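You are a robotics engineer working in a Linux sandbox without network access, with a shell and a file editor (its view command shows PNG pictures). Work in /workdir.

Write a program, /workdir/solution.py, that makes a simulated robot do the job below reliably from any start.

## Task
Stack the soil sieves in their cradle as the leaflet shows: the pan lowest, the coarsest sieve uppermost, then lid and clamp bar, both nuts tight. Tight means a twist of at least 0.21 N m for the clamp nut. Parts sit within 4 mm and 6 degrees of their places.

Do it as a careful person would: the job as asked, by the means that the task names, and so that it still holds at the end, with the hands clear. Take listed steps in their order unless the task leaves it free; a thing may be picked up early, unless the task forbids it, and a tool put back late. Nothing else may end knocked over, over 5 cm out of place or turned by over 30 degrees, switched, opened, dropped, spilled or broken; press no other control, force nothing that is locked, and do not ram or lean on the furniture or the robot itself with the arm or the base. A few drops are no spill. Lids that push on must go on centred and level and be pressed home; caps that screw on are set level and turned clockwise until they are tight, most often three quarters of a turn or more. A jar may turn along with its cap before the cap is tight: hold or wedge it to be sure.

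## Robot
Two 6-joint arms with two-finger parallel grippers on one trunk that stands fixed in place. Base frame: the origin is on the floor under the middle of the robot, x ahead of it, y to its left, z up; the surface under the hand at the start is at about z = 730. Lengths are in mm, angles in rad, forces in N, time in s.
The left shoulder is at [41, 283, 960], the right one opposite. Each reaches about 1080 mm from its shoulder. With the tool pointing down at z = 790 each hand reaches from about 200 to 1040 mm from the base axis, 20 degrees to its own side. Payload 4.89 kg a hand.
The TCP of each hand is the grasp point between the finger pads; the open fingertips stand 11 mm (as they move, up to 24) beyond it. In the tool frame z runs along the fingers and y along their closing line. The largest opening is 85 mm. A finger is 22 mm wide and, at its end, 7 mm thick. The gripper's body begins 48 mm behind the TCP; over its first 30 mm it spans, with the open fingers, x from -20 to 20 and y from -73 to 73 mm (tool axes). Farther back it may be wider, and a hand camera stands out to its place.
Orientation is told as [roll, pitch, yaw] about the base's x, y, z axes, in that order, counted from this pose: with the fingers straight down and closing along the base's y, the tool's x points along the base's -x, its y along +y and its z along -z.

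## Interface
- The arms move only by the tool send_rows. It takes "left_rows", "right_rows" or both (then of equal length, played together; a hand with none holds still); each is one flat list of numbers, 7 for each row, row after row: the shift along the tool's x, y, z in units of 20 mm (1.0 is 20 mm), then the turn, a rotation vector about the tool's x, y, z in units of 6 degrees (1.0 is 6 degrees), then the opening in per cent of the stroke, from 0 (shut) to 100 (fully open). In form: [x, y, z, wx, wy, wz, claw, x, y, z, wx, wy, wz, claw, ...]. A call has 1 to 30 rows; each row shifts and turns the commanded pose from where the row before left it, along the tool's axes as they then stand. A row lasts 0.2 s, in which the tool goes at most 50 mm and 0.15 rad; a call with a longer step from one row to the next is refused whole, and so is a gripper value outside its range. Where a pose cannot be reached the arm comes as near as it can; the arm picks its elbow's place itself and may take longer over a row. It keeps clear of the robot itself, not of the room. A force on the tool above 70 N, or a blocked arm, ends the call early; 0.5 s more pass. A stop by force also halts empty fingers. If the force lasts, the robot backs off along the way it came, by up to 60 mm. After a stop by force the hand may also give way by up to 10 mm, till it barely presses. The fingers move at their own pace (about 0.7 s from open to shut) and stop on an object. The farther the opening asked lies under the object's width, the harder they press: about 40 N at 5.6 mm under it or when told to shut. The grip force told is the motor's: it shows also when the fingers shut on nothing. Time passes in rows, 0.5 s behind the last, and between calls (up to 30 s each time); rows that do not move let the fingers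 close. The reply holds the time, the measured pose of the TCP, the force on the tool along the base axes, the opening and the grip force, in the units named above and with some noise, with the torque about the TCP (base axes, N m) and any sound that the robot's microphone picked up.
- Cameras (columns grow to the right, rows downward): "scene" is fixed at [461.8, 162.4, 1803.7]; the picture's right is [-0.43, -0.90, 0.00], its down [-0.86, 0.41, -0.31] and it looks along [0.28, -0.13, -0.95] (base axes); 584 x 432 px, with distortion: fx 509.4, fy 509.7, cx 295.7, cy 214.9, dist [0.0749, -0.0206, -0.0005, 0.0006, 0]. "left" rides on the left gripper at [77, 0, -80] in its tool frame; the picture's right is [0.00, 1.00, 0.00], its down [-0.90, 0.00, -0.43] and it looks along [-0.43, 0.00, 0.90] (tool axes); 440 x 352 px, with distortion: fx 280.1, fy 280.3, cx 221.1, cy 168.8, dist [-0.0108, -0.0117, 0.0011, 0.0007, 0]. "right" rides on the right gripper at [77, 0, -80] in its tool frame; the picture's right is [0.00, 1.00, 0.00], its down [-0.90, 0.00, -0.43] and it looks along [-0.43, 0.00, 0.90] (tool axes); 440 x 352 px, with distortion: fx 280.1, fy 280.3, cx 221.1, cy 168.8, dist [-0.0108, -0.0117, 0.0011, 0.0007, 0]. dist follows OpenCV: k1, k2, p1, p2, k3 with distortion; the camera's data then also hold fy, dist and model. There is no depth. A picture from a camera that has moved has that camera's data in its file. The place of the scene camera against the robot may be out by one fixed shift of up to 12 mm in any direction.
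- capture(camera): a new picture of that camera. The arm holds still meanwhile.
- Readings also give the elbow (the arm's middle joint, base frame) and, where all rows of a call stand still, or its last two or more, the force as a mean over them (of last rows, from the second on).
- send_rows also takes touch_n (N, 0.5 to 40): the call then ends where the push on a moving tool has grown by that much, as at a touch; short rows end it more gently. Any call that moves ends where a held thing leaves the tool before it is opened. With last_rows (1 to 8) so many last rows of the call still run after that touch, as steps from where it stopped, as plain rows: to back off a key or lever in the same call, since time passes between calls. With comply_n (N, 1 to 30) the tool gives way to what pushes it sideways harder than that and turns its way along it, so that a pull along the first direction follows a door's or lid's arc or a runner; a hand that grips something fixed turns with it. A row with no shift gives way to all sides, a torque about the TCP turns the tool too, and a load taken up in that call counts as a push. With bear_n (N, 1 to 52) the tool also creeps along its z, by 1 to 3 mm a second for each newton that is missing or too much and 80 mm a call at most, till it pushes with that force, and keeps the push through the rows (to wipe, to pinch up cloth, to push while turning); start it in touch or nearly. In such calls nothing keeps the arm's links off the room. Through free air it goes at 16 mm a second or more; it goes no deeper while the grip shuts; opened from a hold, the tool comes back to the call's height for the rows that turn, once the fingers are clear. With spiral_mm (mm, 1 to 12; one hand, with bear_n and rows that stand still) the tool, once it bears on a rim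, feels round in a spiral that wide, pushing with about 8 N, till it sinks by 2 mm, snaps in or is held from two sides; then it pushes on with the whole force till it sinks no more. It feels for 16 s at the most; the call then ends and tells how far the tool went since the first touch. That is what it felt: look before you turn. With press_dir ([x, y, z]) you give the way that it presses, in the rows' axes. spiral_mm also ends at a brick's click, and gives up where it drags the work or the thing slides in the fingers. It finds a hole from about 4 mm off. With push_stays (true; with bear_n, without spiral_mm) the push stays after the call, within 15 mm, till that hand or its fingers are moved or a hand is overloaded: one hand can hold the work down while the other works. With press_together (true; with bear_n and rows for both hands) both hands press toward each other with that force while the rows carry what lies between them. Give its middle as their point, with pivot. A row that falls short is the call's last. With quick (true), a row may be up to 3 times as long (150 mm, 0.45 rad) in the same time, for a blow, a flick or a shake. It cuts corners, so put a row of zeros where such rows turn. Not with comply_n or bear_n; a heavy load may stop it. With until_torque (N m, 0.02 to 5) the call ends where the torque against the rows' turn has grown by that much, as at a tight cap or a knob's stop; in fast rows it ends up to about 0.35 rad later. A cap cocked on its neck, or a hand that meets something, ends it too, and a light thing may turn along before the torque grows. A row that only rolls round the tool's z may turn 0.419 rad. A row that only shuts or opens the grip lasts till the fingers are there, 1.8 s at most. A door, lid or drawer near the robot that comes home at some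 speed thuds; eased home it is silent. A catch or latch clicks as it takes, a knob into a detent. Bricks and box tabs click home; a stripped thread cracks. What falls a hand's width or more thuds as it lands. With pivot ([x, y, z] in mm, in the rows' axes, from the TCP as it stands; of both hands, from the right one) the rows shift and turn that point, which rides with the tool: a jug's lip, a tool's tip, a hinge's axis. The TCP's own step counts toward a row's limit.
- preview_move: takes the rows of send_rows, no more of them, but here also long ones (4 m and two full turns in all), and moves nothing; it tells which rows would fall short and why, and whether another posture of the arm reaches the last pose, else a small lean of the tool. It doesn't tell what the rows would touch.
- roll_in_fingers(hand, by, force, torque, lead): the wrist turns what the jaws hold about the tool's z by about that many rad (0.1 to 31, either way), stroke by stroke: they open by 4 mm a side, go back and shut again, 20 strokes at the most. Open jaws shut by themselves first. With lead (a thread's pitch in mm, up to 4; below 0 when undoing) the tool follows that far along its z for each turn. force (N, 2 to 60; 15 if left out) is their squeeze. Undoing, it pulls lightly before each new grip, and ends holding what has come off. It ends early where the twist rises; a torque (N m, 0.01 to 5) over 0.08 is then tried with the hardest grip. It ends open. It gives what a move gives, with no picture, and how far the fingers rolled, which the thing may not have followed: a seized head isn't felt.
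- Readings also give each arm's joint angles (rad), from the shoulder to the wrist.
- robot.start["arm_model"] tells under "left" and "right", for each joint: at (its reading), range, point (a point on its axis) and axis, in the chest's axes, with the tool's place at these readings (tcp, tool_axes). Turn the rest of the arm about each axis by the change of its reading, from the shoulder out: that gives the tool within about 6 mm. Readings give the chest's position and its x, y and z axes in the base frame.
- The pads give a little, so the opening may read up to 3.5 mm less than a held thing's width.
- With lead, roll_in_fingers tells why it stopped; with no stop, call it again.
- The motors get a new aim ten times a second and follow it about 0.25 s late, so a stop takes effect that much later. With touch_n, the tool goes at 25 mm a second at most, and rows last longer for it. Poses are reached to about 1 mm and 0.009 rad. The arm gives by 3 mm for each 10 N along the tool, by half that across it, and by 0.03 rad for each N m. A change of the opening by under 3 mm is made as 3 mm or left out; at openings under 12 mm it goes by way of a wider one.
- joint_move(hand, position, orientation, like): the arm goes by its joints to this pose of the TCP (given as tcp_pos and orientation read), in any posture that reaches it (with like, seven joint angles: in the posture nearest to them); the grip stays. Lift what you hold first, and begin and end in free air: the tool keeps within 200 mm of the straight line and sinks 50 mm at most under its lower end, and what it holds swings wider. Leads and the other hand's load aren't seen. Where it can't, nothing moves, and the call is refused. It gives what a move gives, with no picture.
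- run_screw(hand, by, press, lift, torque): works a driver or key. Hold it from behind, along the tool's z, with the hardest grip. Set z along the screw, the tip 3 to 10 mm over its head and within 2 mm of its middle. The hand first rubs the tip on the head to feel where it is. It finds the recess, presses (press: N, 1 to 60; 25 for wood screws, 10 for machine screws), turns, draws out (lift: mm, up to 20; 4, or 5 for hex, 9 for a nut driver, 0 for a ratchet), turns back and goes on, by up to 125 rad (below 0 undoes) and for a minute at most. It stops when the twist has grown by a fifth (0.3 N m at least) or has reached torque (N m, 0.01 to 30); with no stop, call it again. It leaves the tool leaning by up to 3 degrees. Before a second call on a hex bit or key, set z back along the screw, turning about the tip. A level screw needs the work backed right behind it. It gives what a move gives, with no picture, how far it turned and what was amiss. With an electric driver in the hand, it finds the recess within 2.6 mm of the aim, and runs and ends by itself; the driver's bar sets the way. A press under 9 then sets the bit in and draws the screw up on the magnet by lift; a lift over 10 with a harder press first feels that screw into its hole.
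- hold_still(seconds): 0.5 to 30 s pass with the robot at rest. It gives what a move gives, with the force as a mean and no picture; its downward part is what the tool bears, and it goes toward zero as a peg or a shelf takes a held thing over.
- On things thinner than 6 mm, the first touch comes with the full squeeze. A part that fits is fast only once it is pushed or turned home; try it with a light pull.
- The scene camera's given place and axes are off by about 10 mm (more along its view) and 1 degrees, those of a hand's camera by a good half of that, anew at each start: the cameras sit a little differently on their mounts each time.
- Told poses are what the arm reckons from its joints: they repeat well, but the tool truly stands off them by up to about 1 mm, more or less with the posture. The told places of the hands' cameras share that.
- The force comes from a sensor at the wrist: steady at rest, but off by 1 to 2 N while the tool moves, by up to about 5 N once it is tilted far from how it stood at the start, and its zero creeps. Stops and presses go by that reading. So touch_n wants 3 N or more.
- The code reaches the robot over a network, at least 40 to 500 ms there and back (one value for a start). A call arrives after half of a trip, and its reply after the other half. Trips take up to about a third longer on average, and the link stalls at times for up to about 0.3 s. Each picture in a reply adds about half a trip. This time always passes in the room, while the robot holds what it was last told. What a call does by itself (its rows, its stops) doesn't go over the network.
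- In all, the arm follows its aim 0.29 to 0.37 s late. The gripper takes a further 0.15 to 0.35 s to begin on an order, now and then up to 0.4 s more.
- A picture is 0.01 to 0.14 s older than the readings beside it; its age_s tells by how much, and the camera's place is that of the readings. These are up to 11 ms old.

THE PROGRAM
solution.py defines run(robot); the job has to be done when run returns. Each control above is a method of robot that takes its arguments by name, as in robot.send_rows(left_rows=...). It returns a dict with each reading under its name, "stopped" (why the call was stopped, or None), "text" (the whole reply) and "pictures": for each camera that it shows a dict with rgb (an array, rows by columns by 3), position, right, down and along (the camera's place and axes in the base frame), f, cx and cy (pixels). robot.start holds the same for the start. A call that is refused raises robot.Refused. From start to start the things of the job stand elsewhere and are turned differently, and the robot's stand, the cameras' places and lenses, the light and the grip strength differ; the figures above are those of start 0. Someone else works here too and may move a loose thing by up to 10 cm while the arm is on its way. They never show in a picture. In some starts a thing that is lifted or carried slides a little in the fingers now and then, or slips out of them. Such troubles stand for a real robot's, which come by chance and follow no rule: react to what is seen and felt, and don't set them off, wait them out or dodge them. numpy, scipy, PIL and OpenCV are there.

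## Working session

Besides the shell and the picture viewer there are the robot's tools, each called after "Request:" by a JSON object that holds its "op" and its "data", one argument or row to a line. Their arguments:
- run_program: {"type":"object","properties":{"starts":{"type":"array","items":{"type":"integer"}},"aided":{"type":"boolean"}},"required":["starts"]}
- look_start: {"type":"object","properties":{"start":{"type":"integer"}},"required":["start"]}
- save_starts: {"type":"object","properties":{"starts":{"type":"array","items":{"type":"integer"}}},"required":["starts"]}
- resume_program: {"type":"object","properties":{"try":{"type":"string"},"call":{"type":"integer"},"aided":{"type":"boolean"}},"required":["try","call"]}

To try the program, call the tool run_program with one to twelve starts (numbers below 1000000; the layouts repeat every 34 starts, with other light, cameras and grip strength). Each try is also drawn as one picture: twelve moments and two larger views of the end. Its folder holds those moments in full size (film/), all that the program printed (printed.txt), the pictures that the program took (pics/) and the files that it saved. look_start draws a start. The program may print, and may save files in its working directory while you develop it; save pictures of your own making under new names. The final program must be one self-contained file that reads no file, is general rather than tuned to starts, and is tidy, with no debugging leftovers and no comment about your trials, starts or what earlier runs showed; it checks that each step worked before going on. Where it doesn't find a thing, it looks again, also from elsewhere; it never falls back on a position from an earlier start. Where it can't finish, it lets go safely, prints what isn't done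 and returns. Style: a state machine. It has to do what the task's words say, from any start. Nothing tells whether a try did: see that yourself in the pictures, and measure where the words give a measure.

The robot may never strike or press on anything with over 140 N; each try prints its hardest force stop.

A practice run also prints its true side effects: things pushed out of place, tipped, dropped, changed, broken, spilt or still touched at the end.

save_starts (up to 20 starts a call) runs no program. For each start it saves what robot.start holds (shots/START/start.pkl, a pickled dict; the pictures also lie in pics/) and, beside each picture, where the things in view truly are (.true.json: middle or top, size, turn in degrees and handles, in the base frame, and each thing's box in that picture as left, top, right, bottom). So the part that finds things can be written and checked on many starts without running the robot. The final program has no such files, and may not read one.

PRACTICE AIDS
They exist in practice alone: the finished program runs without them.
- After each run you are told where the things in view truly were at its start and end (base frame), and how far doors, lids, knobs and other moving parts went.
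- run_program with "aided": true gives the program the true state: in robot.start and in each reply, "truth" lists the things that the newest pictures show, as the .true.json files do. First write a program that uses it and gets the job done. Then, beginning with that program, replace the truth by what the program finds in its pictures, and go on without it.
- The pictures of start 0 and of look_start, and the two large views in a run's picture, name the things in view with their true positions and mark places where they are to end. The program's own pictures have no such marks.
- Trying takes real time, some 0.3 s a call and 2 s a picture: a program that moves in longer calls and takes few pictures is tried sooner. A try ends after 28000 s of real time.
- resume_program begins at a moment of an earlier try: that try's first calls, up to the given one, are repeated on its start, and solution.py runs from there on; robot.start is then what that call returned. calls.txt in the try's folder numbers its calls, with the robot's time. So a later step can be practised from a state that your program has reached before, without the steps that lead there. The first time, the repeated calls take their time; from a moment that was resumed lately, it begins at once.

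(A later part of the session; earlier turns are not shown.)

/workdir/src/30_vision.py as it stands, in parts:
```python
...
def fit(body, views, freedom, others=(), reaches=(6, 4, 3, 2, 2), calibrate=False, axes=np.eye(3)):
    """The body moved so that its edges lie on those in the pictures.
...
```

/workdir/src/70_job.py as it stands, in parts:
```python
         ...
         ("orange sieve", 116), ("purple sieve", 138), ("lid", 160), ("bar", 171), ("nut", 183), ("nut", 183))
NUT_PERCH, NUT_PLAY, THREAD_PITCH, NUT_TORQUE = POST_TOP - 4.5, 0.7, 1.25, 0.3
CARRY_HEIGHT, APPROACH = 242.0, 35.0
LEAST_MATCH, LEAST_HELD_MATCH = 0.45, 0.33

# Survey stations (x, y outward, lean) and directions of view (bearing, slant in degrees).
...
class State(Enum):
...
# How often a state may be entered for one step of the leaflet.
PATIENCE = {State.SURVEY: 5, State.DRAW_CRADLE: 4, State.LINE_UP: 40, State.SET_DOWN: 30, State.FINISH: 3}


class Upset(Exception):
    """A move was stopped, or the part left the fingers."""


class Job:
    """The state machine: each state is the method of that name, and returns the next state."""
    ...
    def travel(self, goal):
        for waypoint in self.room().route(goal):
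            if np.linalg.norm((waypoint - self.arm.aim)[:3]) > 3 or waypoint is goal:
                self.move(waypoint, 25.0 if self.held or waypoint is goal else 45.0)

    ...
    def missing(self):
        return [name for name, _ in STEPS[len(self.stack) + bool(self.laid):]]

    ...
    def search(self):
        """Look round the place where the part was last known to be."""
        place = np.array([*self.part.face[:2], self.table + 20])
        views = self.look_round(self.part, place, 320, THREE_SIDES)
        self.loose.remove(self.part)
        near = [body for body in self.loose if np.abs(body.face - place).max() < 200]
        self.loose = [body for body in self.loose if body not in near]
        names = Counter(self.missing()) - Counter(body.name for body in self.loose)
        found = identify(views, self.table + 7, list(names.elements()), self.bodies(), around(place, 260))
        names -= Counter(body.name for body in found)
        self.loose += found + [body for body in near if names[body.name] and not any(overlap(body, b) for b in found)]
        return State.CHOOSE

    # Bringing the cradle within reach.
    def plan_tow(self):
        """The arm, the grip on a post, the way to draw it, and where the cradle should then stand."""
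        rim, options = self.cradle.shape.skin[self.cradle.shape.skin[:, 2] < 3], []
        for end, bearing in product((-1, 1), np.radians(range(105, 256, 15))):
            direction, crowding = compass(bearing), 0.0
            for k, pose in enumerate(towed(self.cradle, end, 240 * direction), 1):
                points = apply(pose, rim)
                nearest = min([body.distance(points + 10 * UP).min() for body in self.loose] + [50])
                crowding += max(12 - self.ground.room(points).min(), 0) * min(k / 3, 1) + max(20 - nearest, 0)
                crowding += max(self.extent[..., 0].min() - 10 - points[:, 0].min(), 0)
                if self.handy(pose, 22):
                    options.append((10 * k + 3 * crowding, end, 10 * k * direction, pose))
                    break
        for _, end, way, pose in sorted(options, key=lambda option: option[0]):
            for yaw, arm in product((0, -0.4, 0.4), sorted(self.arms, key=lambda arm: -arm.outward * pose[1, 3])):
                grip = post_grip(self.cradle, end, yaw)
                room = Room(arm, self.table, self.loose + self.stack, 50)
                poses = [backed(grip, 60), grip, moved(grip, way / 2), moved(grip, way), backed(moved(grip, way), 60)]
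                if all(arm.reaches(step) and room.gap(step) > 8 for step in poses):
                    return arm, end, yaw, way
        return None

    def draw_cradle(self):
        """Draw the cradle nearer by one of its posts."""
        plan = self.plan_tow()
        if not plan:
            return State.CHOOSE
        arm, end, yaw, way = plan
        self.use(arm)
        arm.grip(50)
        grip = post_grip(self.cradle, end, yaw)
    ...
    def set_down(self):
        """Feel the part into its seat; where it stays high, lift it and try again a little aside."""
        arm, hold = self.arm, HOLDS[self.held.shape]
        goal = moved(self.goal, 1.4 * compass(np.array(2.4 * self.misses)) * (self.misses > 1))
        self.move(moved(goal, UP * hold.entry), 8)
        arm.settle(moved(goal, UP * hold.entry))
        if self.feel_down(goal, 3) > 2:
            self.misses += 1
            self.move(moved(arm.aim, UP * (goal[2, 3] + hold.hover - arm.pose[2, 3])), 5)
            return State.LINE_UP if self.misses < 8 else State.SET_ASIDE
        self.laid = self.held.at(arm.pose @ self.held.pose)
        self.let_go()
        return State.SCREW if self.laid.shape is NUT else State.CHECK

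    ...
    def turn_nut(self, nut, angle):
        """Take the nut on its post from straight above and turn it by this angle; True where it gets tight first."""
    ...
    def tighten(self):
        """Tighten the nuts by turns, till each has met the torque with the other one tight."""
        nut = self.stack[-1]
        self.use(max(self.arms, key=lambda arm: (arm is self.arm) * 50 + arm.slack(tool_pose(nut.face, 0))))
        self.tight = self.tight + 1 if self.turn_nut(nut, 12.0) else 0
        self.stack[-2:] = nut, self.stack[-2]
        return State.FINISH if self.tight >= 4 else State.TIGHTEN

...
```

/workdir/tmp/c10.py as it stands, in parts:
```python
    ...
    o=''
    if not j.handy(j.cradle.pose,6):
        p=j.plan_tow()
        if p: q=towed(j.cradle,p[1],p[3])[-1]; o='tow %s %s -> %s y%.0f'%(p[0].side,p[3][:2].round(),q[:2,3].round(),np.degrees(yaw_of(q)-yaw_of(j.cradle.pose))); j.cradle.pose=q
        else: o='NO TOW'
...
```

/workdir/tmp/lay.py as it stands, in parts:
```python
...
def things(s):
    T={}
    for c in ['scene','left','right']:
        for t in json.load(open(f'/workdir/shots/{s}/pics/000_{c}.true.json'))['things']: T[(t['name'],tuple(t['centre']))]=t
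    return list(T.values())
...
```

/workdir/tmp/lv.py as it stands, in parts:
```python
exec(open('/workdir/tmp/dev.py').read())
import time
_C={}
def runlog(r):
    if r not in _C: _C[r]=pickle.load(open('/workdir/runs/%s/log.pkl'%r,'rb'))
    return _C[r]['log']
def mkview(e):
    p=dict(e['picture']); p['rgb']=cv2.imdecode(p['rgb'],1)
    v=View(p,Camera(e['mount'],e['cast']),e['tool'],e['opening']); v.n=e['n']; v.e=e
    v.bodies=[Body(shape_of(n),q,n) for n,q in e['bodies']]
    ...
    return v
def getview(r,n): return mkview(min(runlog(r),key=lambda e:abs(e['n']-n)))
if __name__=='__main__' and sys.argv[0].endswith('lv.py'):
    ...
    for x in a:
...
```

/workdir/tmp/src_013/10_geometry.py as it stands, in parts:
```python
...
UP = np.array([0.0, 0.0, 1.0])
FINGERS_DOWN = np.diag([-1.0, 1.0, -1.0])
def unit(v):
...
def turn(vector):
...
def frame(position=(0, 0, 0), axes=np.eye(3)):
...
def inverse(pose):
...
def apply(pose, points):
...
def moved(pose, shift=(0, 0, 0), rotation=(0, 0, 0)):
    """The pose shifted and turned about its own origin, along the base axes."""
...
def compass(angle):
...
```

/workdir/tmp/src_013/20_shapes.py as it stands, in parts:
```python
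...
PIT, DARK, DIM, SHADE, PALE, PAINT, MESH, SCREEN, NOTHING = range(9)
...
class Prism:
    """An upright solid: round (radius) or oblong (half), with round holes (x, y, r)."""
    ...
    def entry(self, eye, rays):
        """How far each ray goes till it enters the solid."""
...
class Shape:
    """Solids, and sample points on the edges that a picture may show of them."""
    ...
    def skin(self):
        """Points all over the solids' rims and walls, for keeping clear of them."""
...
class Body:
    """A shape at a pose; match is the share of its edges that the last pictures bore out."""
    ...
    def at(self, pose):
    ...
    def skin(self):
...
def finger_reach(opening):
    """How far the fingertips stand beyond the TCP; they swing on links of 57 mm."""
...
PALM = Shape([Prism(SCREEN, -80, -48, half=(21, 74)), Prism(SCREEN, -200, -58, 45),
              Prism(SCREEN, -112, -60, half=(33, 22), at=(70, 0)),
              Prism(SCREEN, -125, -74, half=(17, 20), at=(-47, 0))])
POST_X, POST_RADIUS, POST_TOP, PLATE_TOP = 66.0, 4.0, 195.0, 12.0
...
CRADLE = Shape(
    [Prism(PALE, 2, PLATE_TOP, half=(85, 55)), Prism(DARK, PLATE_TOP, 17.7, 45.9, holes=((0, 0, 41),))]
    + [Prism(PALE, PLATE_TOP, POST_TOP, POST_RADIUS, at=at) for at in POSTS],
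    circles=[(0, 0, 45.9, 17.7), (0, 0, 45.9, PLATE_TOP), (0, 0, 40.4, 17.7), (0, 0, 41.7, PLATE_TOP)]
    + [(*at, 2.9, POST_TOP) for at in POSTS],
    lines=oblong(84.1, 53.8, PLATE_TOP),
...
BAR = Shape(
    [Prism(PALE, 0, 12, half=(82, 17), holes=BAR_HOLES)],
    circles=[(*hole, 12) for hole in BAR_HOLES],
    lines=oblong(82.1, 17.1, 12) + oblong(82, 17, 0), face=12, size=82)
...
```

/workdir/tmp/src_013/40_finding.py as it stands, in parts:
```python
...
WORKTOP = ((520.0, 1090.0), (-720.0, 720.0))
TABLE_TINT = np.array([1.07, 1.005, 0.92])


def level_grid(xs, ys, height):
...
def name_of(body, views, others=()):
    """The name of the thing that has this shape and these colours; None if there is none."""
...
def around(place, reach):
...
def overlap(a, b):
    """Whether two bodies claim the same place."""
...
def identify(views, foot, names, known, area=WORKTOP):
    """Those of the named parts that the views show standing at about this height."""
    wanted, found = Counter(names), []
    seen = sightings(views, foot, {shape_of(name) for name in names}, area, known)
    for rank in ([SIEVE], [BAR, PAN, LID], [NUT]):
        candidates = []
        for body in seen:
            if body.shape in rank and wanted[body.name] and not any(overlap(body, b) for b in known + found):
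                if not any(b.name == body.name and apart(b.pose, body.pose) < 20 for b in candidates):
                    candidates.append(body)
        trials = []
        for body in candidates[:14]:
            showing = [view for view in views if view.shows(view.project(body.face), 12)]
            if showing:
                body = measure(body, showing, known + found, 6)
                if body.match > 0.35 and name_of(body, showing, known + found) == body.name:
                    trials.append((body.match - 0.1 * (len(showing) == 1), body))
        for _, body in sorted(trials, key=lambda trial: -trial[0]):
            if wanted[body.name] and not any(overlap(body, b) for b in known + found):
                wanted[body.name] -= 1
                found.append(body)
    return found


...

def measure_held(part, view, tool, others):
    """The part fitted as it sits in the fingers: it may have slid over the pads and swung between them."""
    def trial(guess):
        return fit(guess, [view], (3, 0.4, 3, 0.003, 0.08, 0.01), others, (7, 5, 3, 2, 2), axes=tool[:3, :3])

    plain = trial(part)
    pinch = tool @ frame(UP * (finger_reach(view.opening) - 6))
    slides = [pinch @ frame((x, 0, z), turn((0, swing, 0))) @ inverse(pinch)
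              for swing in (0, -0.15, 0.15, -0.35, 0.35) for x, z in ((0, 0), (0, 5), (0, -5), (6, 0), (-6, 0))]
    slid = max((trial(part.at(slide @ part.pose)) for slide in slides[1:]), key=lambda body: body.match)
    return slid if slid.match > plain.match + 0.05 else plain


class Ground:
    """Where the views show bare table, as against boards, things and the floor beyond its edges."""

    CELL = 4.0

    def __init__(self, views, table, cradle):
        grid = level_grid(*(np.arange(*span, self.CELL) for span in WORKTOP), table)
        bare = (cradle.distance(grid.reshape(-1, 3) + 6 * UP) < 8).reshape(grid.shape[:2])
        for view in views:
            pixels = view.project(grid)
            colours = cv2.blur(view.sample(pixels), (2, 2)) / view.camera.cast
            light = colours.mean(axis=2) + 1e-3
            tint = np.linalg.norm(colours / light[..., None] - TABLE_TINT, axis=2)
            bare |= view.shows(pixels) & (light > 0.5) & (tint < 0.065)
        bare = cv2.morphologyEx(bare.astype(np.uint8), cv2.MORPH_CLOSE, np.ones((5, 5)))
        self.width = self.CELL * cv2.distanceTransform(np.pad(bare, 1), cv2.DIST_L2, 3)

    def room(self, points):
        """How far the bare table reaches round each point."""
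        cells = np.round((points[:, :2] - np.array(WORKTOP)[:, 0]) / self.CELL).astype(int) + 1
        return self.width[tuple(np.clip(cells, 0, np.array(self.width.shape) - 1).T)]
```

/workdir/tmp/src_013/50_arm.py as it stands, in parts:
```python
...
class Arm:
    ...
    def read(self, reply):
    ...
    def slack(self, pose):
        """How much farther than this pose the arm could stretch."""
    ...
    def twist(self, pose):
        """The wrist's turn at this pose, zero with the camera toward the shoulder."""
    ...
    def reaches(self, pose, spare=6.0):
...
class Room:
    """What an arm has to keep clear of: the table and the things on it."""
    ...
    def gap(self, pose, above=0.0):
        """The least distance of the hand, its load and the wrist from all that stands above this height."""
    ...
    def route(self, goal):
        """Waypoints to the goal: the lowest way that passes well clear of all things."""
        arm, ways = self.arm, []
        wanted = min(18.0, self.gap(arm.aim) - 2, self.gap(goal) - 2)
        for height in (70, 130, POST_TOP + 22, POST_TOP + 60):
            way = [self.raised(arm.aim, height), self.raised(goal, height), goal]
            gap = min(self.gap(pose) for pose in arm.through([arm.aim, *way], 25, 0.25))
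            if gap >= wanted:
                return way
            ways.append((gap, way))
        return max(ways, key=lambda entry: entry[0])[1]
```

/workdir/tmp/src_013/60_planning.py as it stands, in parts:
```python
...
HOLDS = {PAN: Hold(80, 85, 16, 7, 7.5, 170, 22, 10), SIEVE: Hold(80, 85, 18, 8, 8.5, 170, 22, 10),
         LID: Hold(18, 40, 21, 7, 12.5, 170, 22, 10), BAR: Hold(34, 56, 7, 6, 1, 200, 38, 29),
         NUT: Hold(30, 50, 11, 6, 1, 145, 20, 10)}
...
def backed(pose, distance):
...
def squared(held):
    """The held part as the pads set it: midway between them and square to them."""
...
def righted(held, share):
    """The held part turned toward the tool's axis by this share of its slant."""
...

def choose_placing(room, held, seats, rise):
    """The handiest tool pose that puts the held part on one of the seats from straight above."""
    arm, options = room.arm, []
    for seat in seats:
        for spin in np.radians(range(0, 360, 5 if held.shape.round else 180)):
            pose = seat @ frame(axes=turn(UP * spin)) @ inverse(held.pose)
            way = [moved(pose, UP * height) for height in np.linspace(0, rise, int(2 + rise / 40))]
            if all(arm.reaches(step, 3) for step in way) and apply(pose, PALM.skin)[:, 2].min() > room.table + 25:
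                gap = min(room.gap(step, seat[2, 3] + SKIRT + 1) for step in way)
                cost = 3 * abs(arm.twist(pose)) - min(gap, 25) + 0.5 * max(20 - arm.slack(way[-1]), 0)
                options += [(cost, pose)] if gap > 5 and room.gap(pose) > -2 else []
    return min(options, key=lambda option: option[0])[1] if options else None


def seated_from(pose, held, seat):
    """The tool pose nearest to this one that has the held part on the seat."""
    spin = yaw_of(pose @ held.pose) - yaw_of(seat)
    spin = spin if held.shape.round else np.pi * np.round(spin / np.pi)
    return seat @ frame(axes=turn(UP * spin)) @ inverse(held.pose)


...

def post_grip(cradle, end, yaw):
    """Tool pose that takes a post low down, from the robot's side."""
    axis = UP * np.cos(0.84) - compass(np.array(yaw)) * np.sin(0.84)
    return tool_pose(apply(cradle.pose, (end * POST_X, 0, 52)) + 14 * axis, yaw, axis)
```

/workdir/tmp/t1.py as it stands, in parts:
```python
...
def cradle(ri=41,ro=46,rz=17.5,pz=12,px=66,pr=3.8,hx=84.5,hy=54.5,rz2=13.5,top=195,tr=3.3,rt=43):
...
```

```bash
cd /workdir && cat > tmp/c13.py <<'P'
exec(open('/workdir/tmp/lv.py').read())
class Rb: pass
runlog('014_start21'); r=Rb(); r.start=_C['014_start21']['start']; j=Job(r); a=j.arms[0]
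print(a.hand_length,a.link,a.offset,a.full_stretch,a.base)
v=getview('014_start21',449); bar=[b for b in v.bodies if b.shape is BAR][0]
print(bar.pose); hold=HOLDS[BAR]
for off in (0,-40,-60,-70):
  for pitch in (0,-20,-35,-45,-55,20,35,45,55):
    row=[]
    for roll in (0,4,8,12,16,20,-4,-8,-12,-16,-20):
        pose=bar.pose@frame((off,0,7),Rotation.from_euler("ZXY",np.radians([0,roll,pitch])).as_matrix()@FINGERS_DOWN)@frame(UP*(3-finger_reach(34)))
        row.append(round(a.slack(pose)))
    print(off,pitch,row,round(np.degrees(a.twist(pose))),round(apply(pose,PALM.skin)[:,2].min()-730))
P
python3 tmp/c13.py
```

```text
242.03076632363548 100.04105162660841 -134.04810847704013 816.9746942337663 [ 60.1 420.1 960. ]
[[   0.403   -0.839    0.365 1004.039]
 [   0.913    0.398   -0.094  301.755]
 [  -0.067    0.371    0.926  740.957]
 [   0.       0.       0.       1.   ]]
0 0 [-136, -155, -173, -191, -209, -226, -117, -99, -80, -61, -43] 64 82
0 -20 [-104, -122, -139, -156, -173, -190, -87, -69, -52, -35, -18] 69 66
0 -35 [-79, -94, -110, -125, -140, -155, -64, -49, -34, -20, -5] 73 33
0 -45 [-63, -76, -89, -102, -116, -129, -50, -37, -25, -13, -1] 75 10
0 -55 [-48, -58, -69, -79, -90, -101, -38, -28, -18, -9, 0] 76 -13
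0 20 [-165, -182, -200, -217, -234, -250, -147, -129, -111, -93, -75] 60 69
0 35 [-184, -199, -215, -230, -245, -259, -168, -152, -136, -120, -104] 57 50
0 45 [-195, -209, -222, -236, -249, -262, -181, -167, -153, -139, -125] 56 31
0 55 [-206, -218, -229, -240, -251, -261, -195, -183, -172, -160, -149] 55 11
-40 0 [-126, -145, -164, -182, -200, -217, -107, -88, -69, -50, -32] 67 85
-40 -20 [-98, -115, -133, -150, -168, -185, -80, -62, -45, -27, -10] 71 68
-40 -35 [-75, -91, -106, -122, -137, -152, -60, -44, -29, -14, 0] 75 35
-40 -45 [-60, -74, -87, -101, -114, -128, -47, -34, -21, -9, 3] 77 12
-40 -55 [-46, -57, -68, -79, -90, -101, -35, -25, -15, -6, 3] 79 -10
-40 20 [-151, -169, -187, -204, -221, -238, -133, -115, -97, -79, -61] 62 72
-40 35 [-167, -183, -199, -214, -230, -244, -151, -135, -119, -103, -87] 59 53
-40 45 [-177, -191, -205, -219, -232, -245, -163, -149, -135, -121, -106] 58 34
-40 55 [-187, -199, -210, -222, -233, -244, -176, -164, -152, -140, -129] 57 14
-60 0 [-122, -141, -159, -178, -196, -213, -103, -83, -64, -45, -27] 68 86
-60 -20 [-95, -113, -131, -148, -165, -182, -77, -59, -42, -24, -7] 73 70
-60 -35 [-74, -89, -105, -121, -136, -151, -58, -43, -27, -12, 2] 76 37
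-60 -45 [-60, -73, -87, -100, -114, -128, -46, -33, -20, -7, 5] 78 14
-60 -55 [-46, -57, -68, -79, -90, -102, -35, -25, -15, -5, 5] 80 -9
-60 20 [-145, -163, -181, -198, -215, -232, -127, -108, -90, -72, -54] 63 73
-60 35 [-160, -176, -192, -207, -222, -237, -144, -127, -111, -95, -78] 60 54
-60 45 [-169, -183, -197, -211, -224, -237, -155, -140, -126, -112, -97] 59 35
-60 55 [-178, -190, -202, -213, -224, -235, -167, -155, -143, -131, -119] 58 15
-70 0 [-120, -138, -157, -176, -194, -211, -100, -81, -62, -43, -24] 68 87
-70 -20 [-94, -112, -129, -147, -164, -181, -76, -58, -40, -23, -5] 73 70
-70 -35 [-73, -89, -105, -120, -136, -151, -58, -42, -27, -12, 3] 77 37
-70 -45 [-59, -73, -87, -100, -114, -128, -46, -33, -20, -7, 5] 79 14
-70 -55 [-46, -57, -68, -79, -91, -102, -35, -25, -14, -4, 5] 81 -8
-70 20 [-142, -160, -178, -195, -212, -229, -124, -105, -87, -69, -50] 64 74
-70 35 [-156, -172, -188, -204, -219, -234, -140, -124, -107, -91, -74] 61 55
-70 45 [-165, -179, -193, -207, -220, -234, -151, -136, -122, -107, -93] 59 36
-70 55 [-174, -186, -197, -209, -220, -231, -162, -150, -138, -126, -114] 58 16
```

```bash
cd /workdir && python3 - <<'P'
p='/workdir/src/40_finding.py'; s=open(p).read()
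a=s.index("def measure_held("); b=s.index("class Ground:")
s=s[:a]+'''def measure_held(part, view, tool, others):
    """The part fitted as it sits in the fingers.

    Most likely it has only sagged between the pads; but it may have slid anywhere over them, and swung.
    """
    level = unit(np.cross(UP, tool[:3, 1]))
    axes = np.column_stack([level, tool[:3, 1], np.cross(level, tool[:3, 1])])
    pinch = tool @ frame(UP * (finger_reach(view.opening) - 6))
    slides = [pinch @ frame((x, 0, z), turn((0, swing, 0))) @ inverse(pinch)
              for swing in (0, -0.15, 0.15, -0.35, 0.35) for x, z in ((0, 0), (0, 5), (0, -5), (6, 0), (-6, 0))]
    sags = [frame(-depth * UP) for depth in (0, 3, 6)]
    slid, sagged = (max((fit(part.at(change @ part.pose), [view], freedom, others, (7, 5, 3, 2, 2), axes=axes)
                         for change in changes), key=lambda body: body.match)
                    for changes, freedom in ((slides, (3, 0.4, 3, 0.003, 0.08, 0.01)),
                                             (sags, (0.12, 0.3, 3, 0.003, 0.004, 0.01))))
    return slid if slid.match > sagged.match + 0.06 else sagged


'''+s[b:]
open(p,'w').write(s)
P
cat > tmp/c12.py <<'P'
exec(open('/workdir/tmp/lv.py').read())
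F=frame(axes=FINGERS_DOWN); 
for name in sys.argv[1].split(','):
 for r in sys.argv[2:]:
  h=None;k=0;o=''
  for e in runlog(r):
    if not e['held'] or e['state'] not in('grasp','line_up') or not e['held'][0].endswith(name): continue
    v=mkview(e); T=e['tool']
    if e['state']=='grasp':
        h=squared(v.held.at(e['held'][1])); k=0; q=F@h.pose; print(o); o='%s %d %s %s %.0f'%(r,e['n'],name,q[:3,3].round(1),np.degrees(np.arcsin(q[0,2])))
    k+=1
    if k>3 or h is None: continue
    b=measure_held(h.at(T@h.pose),v,T,v.bodies); h=b.at(inverse(T)@b.pose); q=F@h.pose
    o+=' -> %s %.1f m%.2f'%(q[:3,3].round(1),np.degrees(np.arcsin(q[0,2])),b.match)
  print(o)
P
R="013_start0 013_start1 014_start0 014_start2 014_start8 014_start21"
(python3 tmp/c12.py pan,lid $R | grep . > tmp/o1.txt &) ; python3 tmp/c12.py nut,bar $R | grep . ; sleep 5; cat tmp/o1.txt
```

```text
013_start0 662 nut [ -0.6   0.  -29.3] -0 -> [ -0.6  -0.  -29.3] -0.1 m0.91 -> [ -0.6  -0.  -29.4] -0.1 m0.91
013_start0 709 nut [ -5.9  -0.  -28.7] 35 -> [ -5.9  -0.  -28.4] 35.2 m0.89 -> [ -6.1   0.  -28.6] 35.2 m0.89 -> [ -6.   -0.  -28.5] 35.2 m0.88
013_start1 665 nut [  0.2   0.  -28.8] -0 -> [  0.2  -0.3 -28.7] -0.1 m0.89 -> [  0.2  -0.3 -29.5] -0.1 m0.88
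013_start1 713 nut [ -5.4   0.  -28.7] 29 -> [ -5.4  -0.4 -29.1] 29.4 m0.90 -> [ -5.3  -0.3 -28.9] 29.4 m0.88 -> [ -5.3  -0.3 -29. ] 29.4 m0.86
013_start1 800 nut [ -0.6   0.  -28.6] 0 -> [ -0.6  -0.2 -28.4] 0.5 m0.82 -> [ -0.6  -0.4 -28.9] 0.5 m0.87 -> [ -0.6  -0.4 -28.6] 0.5 m0.88
013_start1 883 nut [ -0.3   0.  -29.2] 0 -> [ -0.3  -0.3 -29.1] 0.4 m0.82 -> [ -0.3  -0.4 -30.4] 0.4 m0.88 -> [ -0.3  -0.3 -29.6] 0.3 m0.88
013_start1 942 nut [ -0.1   0.  -28.8] 0 -> [ -0.1  -0.2 -29.4] 0.3 m0.85 -> [ -0.1  -0.4 -29.5] 0.3 m0.87 -> [ -0.1  -0.4 -29.2] 0.3 m0.87
013_start1 1030 nut [ -0.3  -0.  -29.7] 0 -> [ -0.3  -0.1 -30.6] 0.3 m0.84 -> [ -0.4  -0.2 -30.6] 0.2 m0.86 -> [ -0.4  -0.3 -30.5] 0.2 m0.88
014_start0 543 nut [  0.2  -0.  -29.4] -0 -> [  0.1  -0.2 -29.6] -0.0 m0.91 -> [  0.1  -0.2 -29.3] -0.0 m0.92
014_start0 589 nut [ -6.2  -0.  -28.7] 36 -> [ -6.2  -0.1 -29. ] 36.0 m0.94 -> [ -6.1  -0.  -28.8] 36.0 m0.91 -> [ -6.1  -0.1 -28.8] 36.0 m0.92
014_start2 557 nut [  0.8  -0.  -29.8] -4 -> [  0.7   0.3 -29.1] -3.7 m0.86 -> [  0.7   0.5 -28.8] -3.7 m0.83
014_start2 687 nut [ -4.7  -0.  -29.4] 23 -> [ -4.7   0.9 -29. ] 23.4 m0.86 -> [ -4.6   0.9 -28.7] 23.4 m0.89
014_start8 501 nut [ -1.8  -0.  -28.5] 9 -> [ -1.7   0.1 -27.9] 9.1 m0.92 -> [ -1.8   0.1 -27.9] 9.1 m0.94 -> [ -1.7   0.  -27.7] 9.1 m0.93
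014_start8 572 nut [ -1.7  -0.  -29.6] 5 -> [ -1.7   0.2 -29.5] 5.0 m0.91 -> [ -1.7   0.1 -29.3] 5.0 m0.95
013_start0 624 bar [ -0.5   0.  -25.1] -0 -> [ -0.5  -0.3 -24.6] -0.2 m0.68 -> [ -0.5  -0.3 -25.1] -0.3 m0.69
013_start1 462 bar [ -0.1   0.  -25.2] -0 -> [ -0.   -0.2 -25.3] -0.1 m0.71 -> [ -0.1  -0.3 -25.7] -0.2 m0.75 -> [  0.8  -0.1 -24.5] -4.4 m0.75
013_start1 547 bar [  0.2  -0.  -24.8] 0 -> [  0.2  -0.1 -24.7] 0.1 m0.72 -> [  0.2  -0.4 -26. ] 0.2 m0.73 -> [  0.2  -0.3 -26.3] 0.2 m0.71
013_start1 628 bar [ -0.5   0.  -24.7] -0 -> [ -1.   -0.3 -24.6] -0.7 m0.76 -> [ -0.3  -0.6 -25.3] 0.2 m0.75
014_start0 505 bar [  0.3  -0.  -24.7] -0 -> [  0.3  -0.5 -24.9] -0.5 m0.67 -> [  0.3  -0.2 -25.2] -0.5 m0.69
014_start2 481 bar [  0.5   0.  -25. ] 0 -> [  0.5  -0.2 -25.2] -0.0 m0.76
014_start2 516 bar [  0.2   0.  -24.7] 0 -> [  0.2  -0.1 -24.1] 0.1 m0.75 -> [ -1.1  -0.1 -24. ] -0.4 m0.74
014_start8 464 bar [ -0.9   0.  -26.7] 10 -> [ -0.9   0.2 -26.3] 9.7 m0.73 -> [ -1.    0.3 -26.9] 9.6 m0.68
013_start0 82 pan [ -0.3  -0.  -22.6] 0 -> [ -0.3   0.2 -22.4] 0.1 m0.59 -> [ -0.7   0.3 -21.8] 0.3 m0.59
013_start0 122 pan [  0.2  -0.  -22.3] -0 -> [  0.2   0.1 -21.9] -0.2 m0.61 -> [  0.1   0.5 -26.5] -0.2 m0.56
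013_start0 163 pan [  0.    0.  -22.8] 0 -> [  0.1   0.1 -22.2] 0.2 m0.61 -> [  0.    0.3 -22.8] 0.3 m0.60
013_start0 202 pan [  0.1  -0.  -22.4] -0 -> [  0.1   0.  -22. ] -0.1 m0.61 -> [  0.1   0.5 -22.2] 0.0 m0.60
013_start0 242 pan [  0.3   0.  -22.1] -0 -> [  0.3   0.  -22.1] -0.1 m0.61 -> [ -0.8   0.3 -21.5] 0.3 m0.61
013_start0 284 pan [ -0.2  -0.  -22. ] 0 -> [ -0.2   0.2 -21.7] 0.2 m0.61 -> [ -0.2   0.2 -21.8] 0.2 m0.58
013_start0 324 pan [  0.2   0.  -22.7] -0 -> [  0.2   0.1 -22.8] -0.0 m0.61
013_start1 135 pan [  0.3   0.  -22.2] -0 -> [  0.2  -0.4 -21.8] -0.5 m0.72 -> [  0.1   0.2 -23.7] -0.8 m0.72
014_start0 82 pan [ -0.3  -0.  -22.1] -0 -> [ -0.3  -0.1 -22. ] -0.2 m0.60 -> [ -0.2   0.1 -22.2] -0.1 m0.59 -> [ -0.3   0.3 -23.5] 0.0 m0.56
014_start0 167 pan [  0.   -0.  -21.9] 0 -> [ -0.    0.1 -22.4] -0.1 m0.60 -> [ -0.7   0.4 -21.7] 0.1 m0.61 -> [ -0.6   0.2 -21. ] 0.1 m0.60
014_start2 149 pan [  0.1   0.  -22.3] -0 -> [  0.1  -0.  -22.8] -0.1 m0.69 -> [  0.1   0.2 -23.9] 0.1 m0.52 -> [  0.    0.  -24.1] -0.1 m0.55
014_start8 129 pan [ -0.2   0.  -22.1] 0 -> [ -0.2   0.3 -22.6] -0.1 m0.68 -> [ -0.3   0.5 -22.6] -0.3 m0.56
014_start21 150 pan [ -0.2   0.  -22. ] 0 -> [ -0.2  -0.1 -21.2] 0.3 m0.72 -> [ -0.2   0.1 -21.3] 0.5 m0.69
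013_start0 587 lid [ -0.1   0.  -39. ] -0 -> [ -0.    0.2 -38.2] -0.1 m0.75 -> [ -0.   -0.  -38.8] -0.1 m0.85
013_start1 425 lid [  0.1  -0.  -38.6] -0 -> [  0.1   0.1 -39.2] -0.0 m0.80 -> [ -0.6  -0.1 -38.1] 0.0 m0.86
014_start0 467 lid [  0.3  -0.  -37.9] 0 -> [  0.3   0.1 -38.4] -0.0 m0.72 -> [  0.2  -0.1 -38.2] -0.1 m0.85
014_start2 441 lid [  0.1  -0.  -38.9] -2 -> [  0.1   0.4 -38.7] -1.6 m0.72 -> [  0.1   0.4 -41.3] -1.6 m0.82
014_start8 427 lid [ -0.1   0.  -38.4] -0 -> [ -0.1   0.  -38.4] -0.2 m0.76 -> [ -0.1   0.  -38.3] -0.2 m0.67
014_start21 415 lid [  0.6   0.  -38.2] 0 -> [  0.6  -0.  -38.1] 0.1 m0.80 -> [  0.6   0.1 -38.1] 0.1 m0.65
```

```bash
cd /workdir && python3 - <<'P'
import re
def edit(p,pairs):
    s=open(p).read()
    for a,b in pairs:
        assert s.count(a)==1,(a,s.count(a)); s=s.replace(a,b)
    open(p,'w').write(s)
edit('src/40_finding.py',[
("                if body.match > 0.35 and name_of(body, showing, known + found) == body.name:\n",
 "                lies = abs(body.skin[:, 2].min() - foot) < 14\n                if body.match > LEAST_MATCH and lies and name_of(body, showing, known + found) == body.name:\n"),
("TABLE_TINT = np.array([1.07, 1.005, 0.92])\n","TABLE_TINT = np.array([1.07, 1.005, 0.92])\nLEAST_MATCH, LEAST_HELD_MATCH = 0.45, 0.33\n"),
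])
edit('src/50_arm.py',[
('''        """Waypoints to the goal: the lowest way that passes well clear of all things."""
        arm, ways = self.arm, []
        wanted = min(18.0, self.gap(arm.aim) - 2, self.gap(goal) - 2)
''','''        """Waypoints to the goal: the lowest way that passes well clear of all things; None if no way is clear."""
        arm, ways = self.arm, []
        least = min(0.0, self.gap(arm.aim) - 2)
        wanted = max(min(18.0, self.gap(arm.aim) - 2, self.gap(goal) - 2), least)
'''),
('''        return max(ways, key=lambda entry: entry[0])[1]
''','''        gap, way = max(ways, key=lambda entry: entry[0])
        return way if gap >= least else None
'''),
])
edit('src/60_planning.py',[
('''def choose_placing(room, held, seats, rise):
    """The handiest tool pose that puts the held part on one of the seats from straight above."""
    arm, options = room.arm, []
''','''def tool_for(held, seat, spin):
    """The tool pose that has the held part on the seat; a slight slant is left to the seat to take out."""
    held = righted(held, float(-held.pose[2, 2] > np.cos(0.03)))
    return seat @ frame(axes=turn(UP * spin)) @ inverse(held.pose)


def choose_placing(room, held, seats, rise):
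    """The handiest tool pose that puts the held part on one of the seats from straight above."""
    arm, options = room.arm, []
'''),
("            pose = seat @ frame(axes=turn(UP * spin)) @ inverse(held.pose)\n","            pose = tool_for(held, seat, spin)\n"),
('''    spin = spin if held.shape.round else np.pi * np.round(spin / np.pi)
    return seat @ frame(axes=turn(UP * spin)) @ inverse(held.pose)
''','''    return tool_for(held, seat, spin if held.shape.round else np.pi * np.round(spin / np.pi))
'''),
('''def post_grip(cradle, end, yaw):''','''def other_post(cradle, end):
    return Body(Shape(CRADLE.solids[2:][end < 0:][:1]), cradle.pose)


def post_grip(cradle, end, yaw):'''),
])
s=open('src/60_planning.py').read()
s=s.replace("    return Body(Shape(CRADLE.solids[2:][end < 0:][:1]), cradle.pose)\n","    return Body(Shape([Prism(PALE, PLATE_TOP, POST_TOP, POST_RADIUS, at=(-end * POST_X, 0))]), cradle.pose)\n")
open('src/60_planning.py','w').write(s)
edit('src/70_job.py',[
("LEAST_MATCH, LEAST_HELD_MATCH = 0.45, 0.33\n",""),
("POST_TOP - 4.5, 0.7, 1.25, 0.3","POST_TOP - 4.5, 0.4, 1.25, 0.3"),
("self.turn_nut(nut, 12.0)","self.turn_nut(nut, 3.0)"),
("self.tight >= 4","self.tight >= 3"),
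("State.SET_DOWN: 30, State.FINISH: 3}","State.SET_DOWN: 30,\n            State.TIGHTEN: 24, State.FINISH: 3}"),
('''        for waypoint in self.room().route(goal):
''','''        way = self.room().route(goal)
        if not way:
            raise Upset("no way is clear")
        for waypoint in way:
'''),
("    \"\"\"A move was stopped, or the part left the fingers.\"\"\"","    \"\"\"A move was stopped or cannot be made, or the part left the fingers.\"\"\""),
('''        self.loose.remove(self.part)
        near = [body for body in self.loose if np.abs(body.face - place).max() < 200]
        self.loose = [body for body in self.loose if body not in near]
        names = Counter(self.missing()) - Counter(body.name for body in self.loose)
        found = identify(views, self.table + 7, list(names.elements()), self.bodies(), around(place, 260))
        names -= Counter(body.name for body in found)
        self.loose += found + [body for body in near if names[body.name] and not any(overlap(body, b) for b in found)]
        return State.CHOOSE
''','''        self.loose.remove(self.part)
        self.loose += identify(views, self.table + 7, [self.part.name], self.bodies(), around(place, 220))
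        return State.CHOOSE
'''),
('''        for _, end, way, pose in sorted(options, key=lambda option: option[0]):
            for yaw, arm in product((0, -0.4, 0.4), sorted(self.arms, key=lambda arm: -arm.outward * pose[1, 3])):
                grip = post_grip(self.cradle, end, yaw)
                room = Room(arm, self.table, self.loose + self.stack, 50)
                poses = [backed(grip, 60), grip, moved(grip, way / 2), moved(grip, way), backed(moved(grip, way), 60)]
                if all(arm.reaches(step) and room.gap(step) > 8 for step in poses):
                    return arm, end, yaw, way
        return None
''','''        for _, end, way, pose in sorted(options, key=lambda option: option[0]):
            arms = sorted(self.arms, key=lambda arm: -arm.outward * pose[1, 3])
            for yaw, arm in product((0, -0.4, 0.4, -0.8, 0.8), arms):
                grip = post_grip(self.cradle, end, yaw)
                if all(self.clear_at_post(arm, self.cradle.at(stand), end, moved(grip, shift))
                       for stand, shift in ((self.cradle.pose, 0 * way), (pose, way))):
                    return arm, end, yaw, way
        return None

    def clear_at_post(self, arm, cradle, end, grip):
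        """Whether the arm can come down to this grip on a post, and leave it again."""
        change = cradle.pose @ inverse(self.cradle.pose)
        bodies = [other_post(cradle, end), *self.loose, *(body.at(change @ body.pose) for body in self.stack)]
        room = Room(arm, self.table, bodies, 50)
        poses = [grip, *(moved(backed(grip, 60), UP * rise) for rise in (0, 40, 80, 120))]
        return all(arm.reaches(pose) and room.gap(pose) > 10 for pose in poses)
'''),
("moved(self.goal, 1.4 * compass(np.array(2.4 * self.misses)) * (self.misses > 1))","moved(self.goal, 0.9 * np.sqrt(max(self.misses - 1, 0)) * compass(np.array(2.4 * self.misses)))"),
])
P
sed -i "s/j.handy(j.cradle.pose,6)/j.handy(j.cradle.pose,8)/; s/o='tow %s %s -> %s y%.0f'%(p\[0\].side,/o='tow %s end%d yaw%.1f %s -> %s y%.0f'%(p[0].side,p[1],p[2],/" tmp/c10.py; cat tmp/c8.py | head -30; (python3 tmp/c8.py > tmp/o1.txt 2>&1 &); python3 tmp/c10.py
```

```text
exec(open('/workdir/tmp/ds.py').read())
NAMES=['pan',*HUES,'lid','bar','nut','nut']; ims=[]
PO=pickle.load(open('/workdir/tmp/poses.pkl','rb'))
for s in map(int,sys.argv[1:]) if sys.argv[1:] else sorted(datasets()):
    d=loadc(s); vs=d['V']('survey'); t0=time.time()
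    cr=Body(CRADLE,PO[s]['sieve cradle'],'cradle')
    c2=sightings(vs,730,[CRADLE],WORKTOP)
    F=identify(vs,737,NAMES,[cr]); o=[]
    for b in F:
        e=min(np.linalg.norm(b.face-Body(b.shape,p).face) for k,p in PO[s].items() if kind_of(k)==b.name)
        o.append('%s %.2f%s'%(b.name[:3],b.match,' ERR%d'%e if e>4 else ''))
    print(s,len(F),'%.0fs'%(time.time()-t0),' '.join(o),'| cradle',[(round(b.match,2),int(apart(b.pose,cr.pose))) for b in c2 if apart(b.pose,cr.pose)>20][:1],round(c2[0].match,2))
    g=Ground(vs,730,cr); im=cv2.cvtColor(np.clip(g.width*2+(g.width>0)*80,0,255).astype(np.uint8)[::-1,::-1],cv2.COLOR_GRAY2BGR); ims.append(label(im,s))
sheet(ims,cols=4)
1 tow right end-1 yaw0.0 [-110.    0.] -> [767. -57.] y-23
     panl rel0 tilt11 tw0 gap55 sl145 ov0->gap4 tw3 | yelr rel0 tilt0 tw4 gap25 sl301 ov0->gap5 tw-34 | blul rel0 tilt0 tw6 gap44 sl124 ov0->gap5 tw3 | redr rel0 tilt0 tw-3 gap38 sl137 ov0->gap5 tw-34 | grel rel0 tilt0 tw4 gap30 sl294 ov0->gap5 tw3 | orar rel0 tilt0 tw1 gap91 sl143 ov0->gap5 tw-29 | purl rel0 tilt0 tw6 gap83 sl230 ov0->gap5 tw13 | barl rel0 tilt6 tw-70 gap148 sl41 ov0->gap4 tw53 | nutr rel30 tilt5 tw-1 gap219 sl12 ov0->gap11 tw2 6s
2 tow right end1 yaw0.0 [-78. -78.] -> [739.  -5.] y17
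     panl rel0 tilt0 tw2 gap43 sl46 ov0->gap4 tw-2 | yelr rel0 tilt10 tw17 gap14 sl284 ov0->gap5 tw-36 | blul rel0 tilt0 tw2 gap67 sl102 ov0->gap5 tw-2 | redr rel5 tilt10 tw-9 gap63 sl22 ov0->gap5 tw-42 | grel rel0 tilt0 tw7 gap373 sl153 ov0->gap5 tw-2 | orar rel0 tilt0 tw3 gap31 sl91 ov0->gap5 tw-36 | purl rel0 tilt11 tw-5 gap197 sl319 ov0->gap5 tw8 | barl rel4 tilt7 tw83 gap175 sl7 ov0->gap1 tw47 | nutr rel25 tilt13 tw40 gap51 sl24 ov0->gap11 tw-1 5s
3 
     panl rel0 tilt0 tw-3 gap15 sl153 ov0->gap4 tw24 | yelr rel0 tilt12 tw3 gap53 sl227 ov0->gap5 tw-9 | blul rel0 tilt0 tw6 gap55 sl132 ov0->gap5 tw24 | redr rel0 tilt0 tw-0 gap35 sl77 ov0->gap5 tw-9 | grel rel0 tilt0 tw6 gap60 sl309 ov0->gap5 tw24 | orar rel0 tilt10 tw-1 gap58 sl25 ov0->gap5 tw-9 | purl rel0 tilt0 tw-3 gap68 sl251 ov0->gap5 tw-1 | barl rel0 tilt6 tw-89 gap293 sl71 ov0->gap4 tw-16 4s
5 tow right end1 yaw0.0 [-16. -58.] -> [762. -18.] y3
     panl rel0 tilt0 tw-3 gap30 sl173 ov0->gap4 tw-39 | yelr rel0 tilt0 tw-3 gap39 sl243 ov0->gap5 tw-2 | blul rel0 tilt0 tw7 gap58 sl101 ov0->gap5 tw-39 | redr rel0 tilt11 tw-3 gap79 sl64 ov0->gap5 tw-2 | grel rel0 tilt0 tw-5 gap29 sl288 ov0->gap5 tw-39 | orar rel0 tilt11 tw-5 gap29 sl91 ov0->gap5 tw-2 | purl rel0 tilt0 tw3 gap175 sl262 ov0->gap5 tw-49 | barl rel0 tilt5 tw-21 gap317 sl11 ov0->gap4 tw-89 6s
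6 tow right end-1 yaw0.0 [-135.   36.] -> [791. -33.] y45
     panl rel0 tilt0 tw-15 gap12 sl181 ov0->gap4 tw-8 | yelr rel0 tilt12 tw3 gap79 sl361 ov0->gap5 tw31 | blul rel0 tilt0 tw-1 gap50 sl140 ov0->gap5 tw-8 | redr rel0 tilt12 tw7 gap58 sl141 ov0->gap5 tw31 | grel rel0 tilt0 tw0 gap311 sl302 ov0->gap5 tw-8 | orar rel0 tilt0 tw4 gap63 sl145 ov0->gap5 tw31 | purl rel0 tilt1 tw-4 gap84 sl269 ov0->gap5 tw-18 | barl rel0 tilt6 tw-85 gap314 sl85 ov0->gap4 tw-58 | nutr rel35 tilt7 tw-4 gap79 sl27 ov0->gap11 tw1 6s
8 tow right end-1 yaw0.0 [-35.  61.] -> [785. -40.] y18
     panl rel0 tilt0 tw2 gap26 sl113 ov0->gap4 tw-29 | yelr rel0 tilt12 tw-3 gap95 sl243 ov0->gap5 tw10 | blul rel0 tilt0 tw-4 gap42 sl79 ov0->gap5 tw-29 | redr rel0 tilt0 tw4 gap28 sl96 ov0->gap5 tw10 | grel rel0 tilt0 tw0 gap264 sl257 ov0->gap5 tw-29 | orar rel0 tilt0 tw-3 gap90 sl96 ov0->gap5 tw10 | purl rel0 tilt0 tw-4 gap16 sl179 ov0->gap5 tw-39 | barl rel10 tilt5 tw-22 gap259 sl5 ov0->gap4 tw-82 | nutr rel10 tilt10 tw-2 gap88 sl23 ov0->gap13 tw1 | nutr rel5 tilt4 tw-6 gap330 sl27 ov0->gap14 tw-1 6s
10 
     panl rel0 tilt0 tw6 gap39 sl133 ov0->gap4 tw15 | yelr rel0 tilt0 tw-5 gap32 sl33 ov0->gap5 tw-18 | blul rel0 tilt0 tw5 gap44 sl94 ov0->gap5 tw15 | redr rel0 tilt0 tw-4 gap25 sl164 ov0->gap5 tw-18 | grel rel0 tilt0 tw-5 gap47 sl245 ov0->gap5 tw15 | orar rel0 tilt1 tw3 gap67 sl179 ov0->gap5 tw-18 | purl rel0 tilt0 tw-2 gap168 sl240 ov0->gap5 tw25 | barl rel0 tilt3 tw88 gap233 sl54 ov0->gap4 tw65 5s
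12 
     panl rel0 tilt0 tw-2 gap44 sl172 ov0->gap4 tw-5 | yelr rel0 tilt0 tw-3 gap16 sl287 ov0->gap5 tw32 | blul rel0 tilt0 tw-5 gap48 sl208 ov0->gap5 tw-5 | redr rel0 tilt0 tw-6 gap17 sl151 ov0->gap5 tw32 | grel rel0 tilt0 tw-5 gap48 sl299 ov0->gap5 tw-5 | orar rel0 tilt0 tw2 gap50 sl129 ov0->gap5 tw32 | purl rel0 tilt13 tw5 gap222 sl372 ov0->gap5 tw-15 | barl rel5 tilt2 tw23 gap276 sl20 ov0->gap4 tw-56 5s
14 tow right end1 yaw0.0 [-116.   31.] -> [796. -18.] y28
     panl rel0 tilt0 tw4 gap25 sl112 ov0->gap4 tw14 | yelr rel0 tilt0 tw2 gap59 sl302 ov0->gap5 tw-17 | blul rel0 tilt0 tw7 gap45 sl147 ov0->gap5 tw14 | redr rel0 tilt0 tw-5 gap48 sl183 ov0->gap5 tw-17 | grel rel0 tilt0 tw-4 gap16 sl270 ov0->gap5 tw14 | orar rel0 tilt0 tw26 gap15 sl182 ov0->gap5 tw-17 | purl rel0 tilt1 tw1 gap73 sl247 ov0->gap5 tw-1 | barl rel0 tilt0 tw83 gap105 sl49 ov0->gap4 tw-26 6s
15 tow right end-1 yaw0.0 [-35.  61.] -> [759. -77.] y0
     panl rel0 tilt0 tw2 gap15 sl152 ov0->gap4 tw6 | yelr rel0 tilt13 tw-5 gap68 sl390 ov0->gap5 tw-26 | blul rel0 tilt0 tw-3 gap45 sl118 ov0->gap5 tw6 | redr rel0 tilt0 tw2 gap30 sl159 ov0->gap5 tw-26 | grel rel0 tilt0 tw-3 gap272 sl316 ov0->gap5 tw6 | orar rel0 tilt1 tw3 gap58 sl169 ov0->gap5 tw-26 | purl rel0 tilt0 tw1 gap33 sl204 ov0->gap5 tw1 | barl rel8 tilt5 tw79 gap246 sl14 ov0->gap1 tw-36 6s
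16 tow left end1 yaw0.0 [-78. -45.] -> [721.  57.] y20
     panl rel0 tilt11 tw5 gap51 sl163 ov0->gap4 tw-26 | yelr rel0 tilt0 tw-5 gap50 sl264 ov0->gap5 tw9 | blul rel0 tilt0 tw1 gap55 sl157 ov0->gap5 tw-26 | redr rel0 tilt13 tw-5 gap44 sl145 ov0->gap5 tw9 | grel rel0 tilt0 tw-7 gap48 sl328 ov0->gap5 tw-26 | orar rel0 tilt0 tw-3 gap77 sl131 ov0->gap5 tw9 | purl rel0 tilt0 tw-3 gap80 sl270 ov0->gap5 tw-36 | barl rel0 tilt1 tw85 gap195 sl66 ov0->gap4 tw-76 6s
18 tow right end-1 yaw0.0 [-184.  -49.] -> [799.  -1.] y58
     panl rel0 tilt0 tw-33 gap15 sl100 ov0->gap4 tw7 | yelr rel0 tilt0 tw0 gap61 sl213 ov0->gap5 tw-29 | blul rel0 tilt1 tw6 gap59 sl69 ov0->gap5 tw7 | redr rel0 tilt0 tw6 gap55 sl144 ov0->gap5 tw-29 | grel rel0 tilt0 tw5 gap292 sl229 ov0->gap5 tw7 | orar rel0 tilt1 tw3 gap40 sl82 ov0->gap5 tw-29 | purl rel0 tilt1 tw-1 gap44 sl201 ov0->gap5 tw2 | barl rel0 tilt6 tw89 gap329 sl14 ov0->gap4 tw-38 6s
21 tow right end1 yaw0.0 [-28.  28.] -> [809.  -6.] y-2
     panl rel0 tilt0 tw-2 gap63 sl105 ov0->gap4 tw8 | yelr rel0 tilt0 tw-2 gap22 sl241 ov0->gap5 tw-27 | blul rel0 tilt1 tw-4 gap40 sl53 ov0->gap5 tw8 | redr rel0 tilt0 tw5 gap64 sl129 ov0->gap5 tw-27 | grel rel0 tilt14 tw0 gap33 sl335 ov0->gap5 tw8 | orar rel0 tilt13 tw-1 gap65 sl65 ov0->gap5 tw-27 | purl rel0 tilt1 tw-4 gap35 sl202 ov0->gap5 tw-2 | barl rel32 tilt10 tw63 gap247 sl7 ov0->RELAY [735. 235.] | nutr rel10 tilt21 tw-23 gap413 sl20 ov0->gap14 tw2 7s
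23 tow right end1 yaw0.0 [-156.   90.] -> [784. -47.] y49
     panl rel0 tilt0 tw0 gap30 sl116 ov0->gap4 tw3 | yelr rel0 tilt0 tw-2 gap57 sl223 ov0->gap5 tw-34 | blul rel0 tilt0 tw-7 gap45 sl51 ov0->gap5 tw3 | redr rel0 tilt0 tw-14 gap12 sl121 ov0->gap5 tw-34 | grel rel0 tilt10 tw-2 gap309 sl309 ov0->gap5 tw3 | orar rel0 tilt1 tw-5 gap102 sl105 ov0->gap5 tw-34 | purl rel0 tilt1 tw2 gap17 sl168 ov0->gap5 tw-2 | barl rel6 tilt6 tw-81 gap210 sl12 ov0->gap3 tw-42 | nutr rel10 tilt10 tw5 gap26 sl27 ov0->gap13 tw1 | nutr rel5 tilt5 tw-1 gap322 sl29 ov0->gap14 tw2 6s
```

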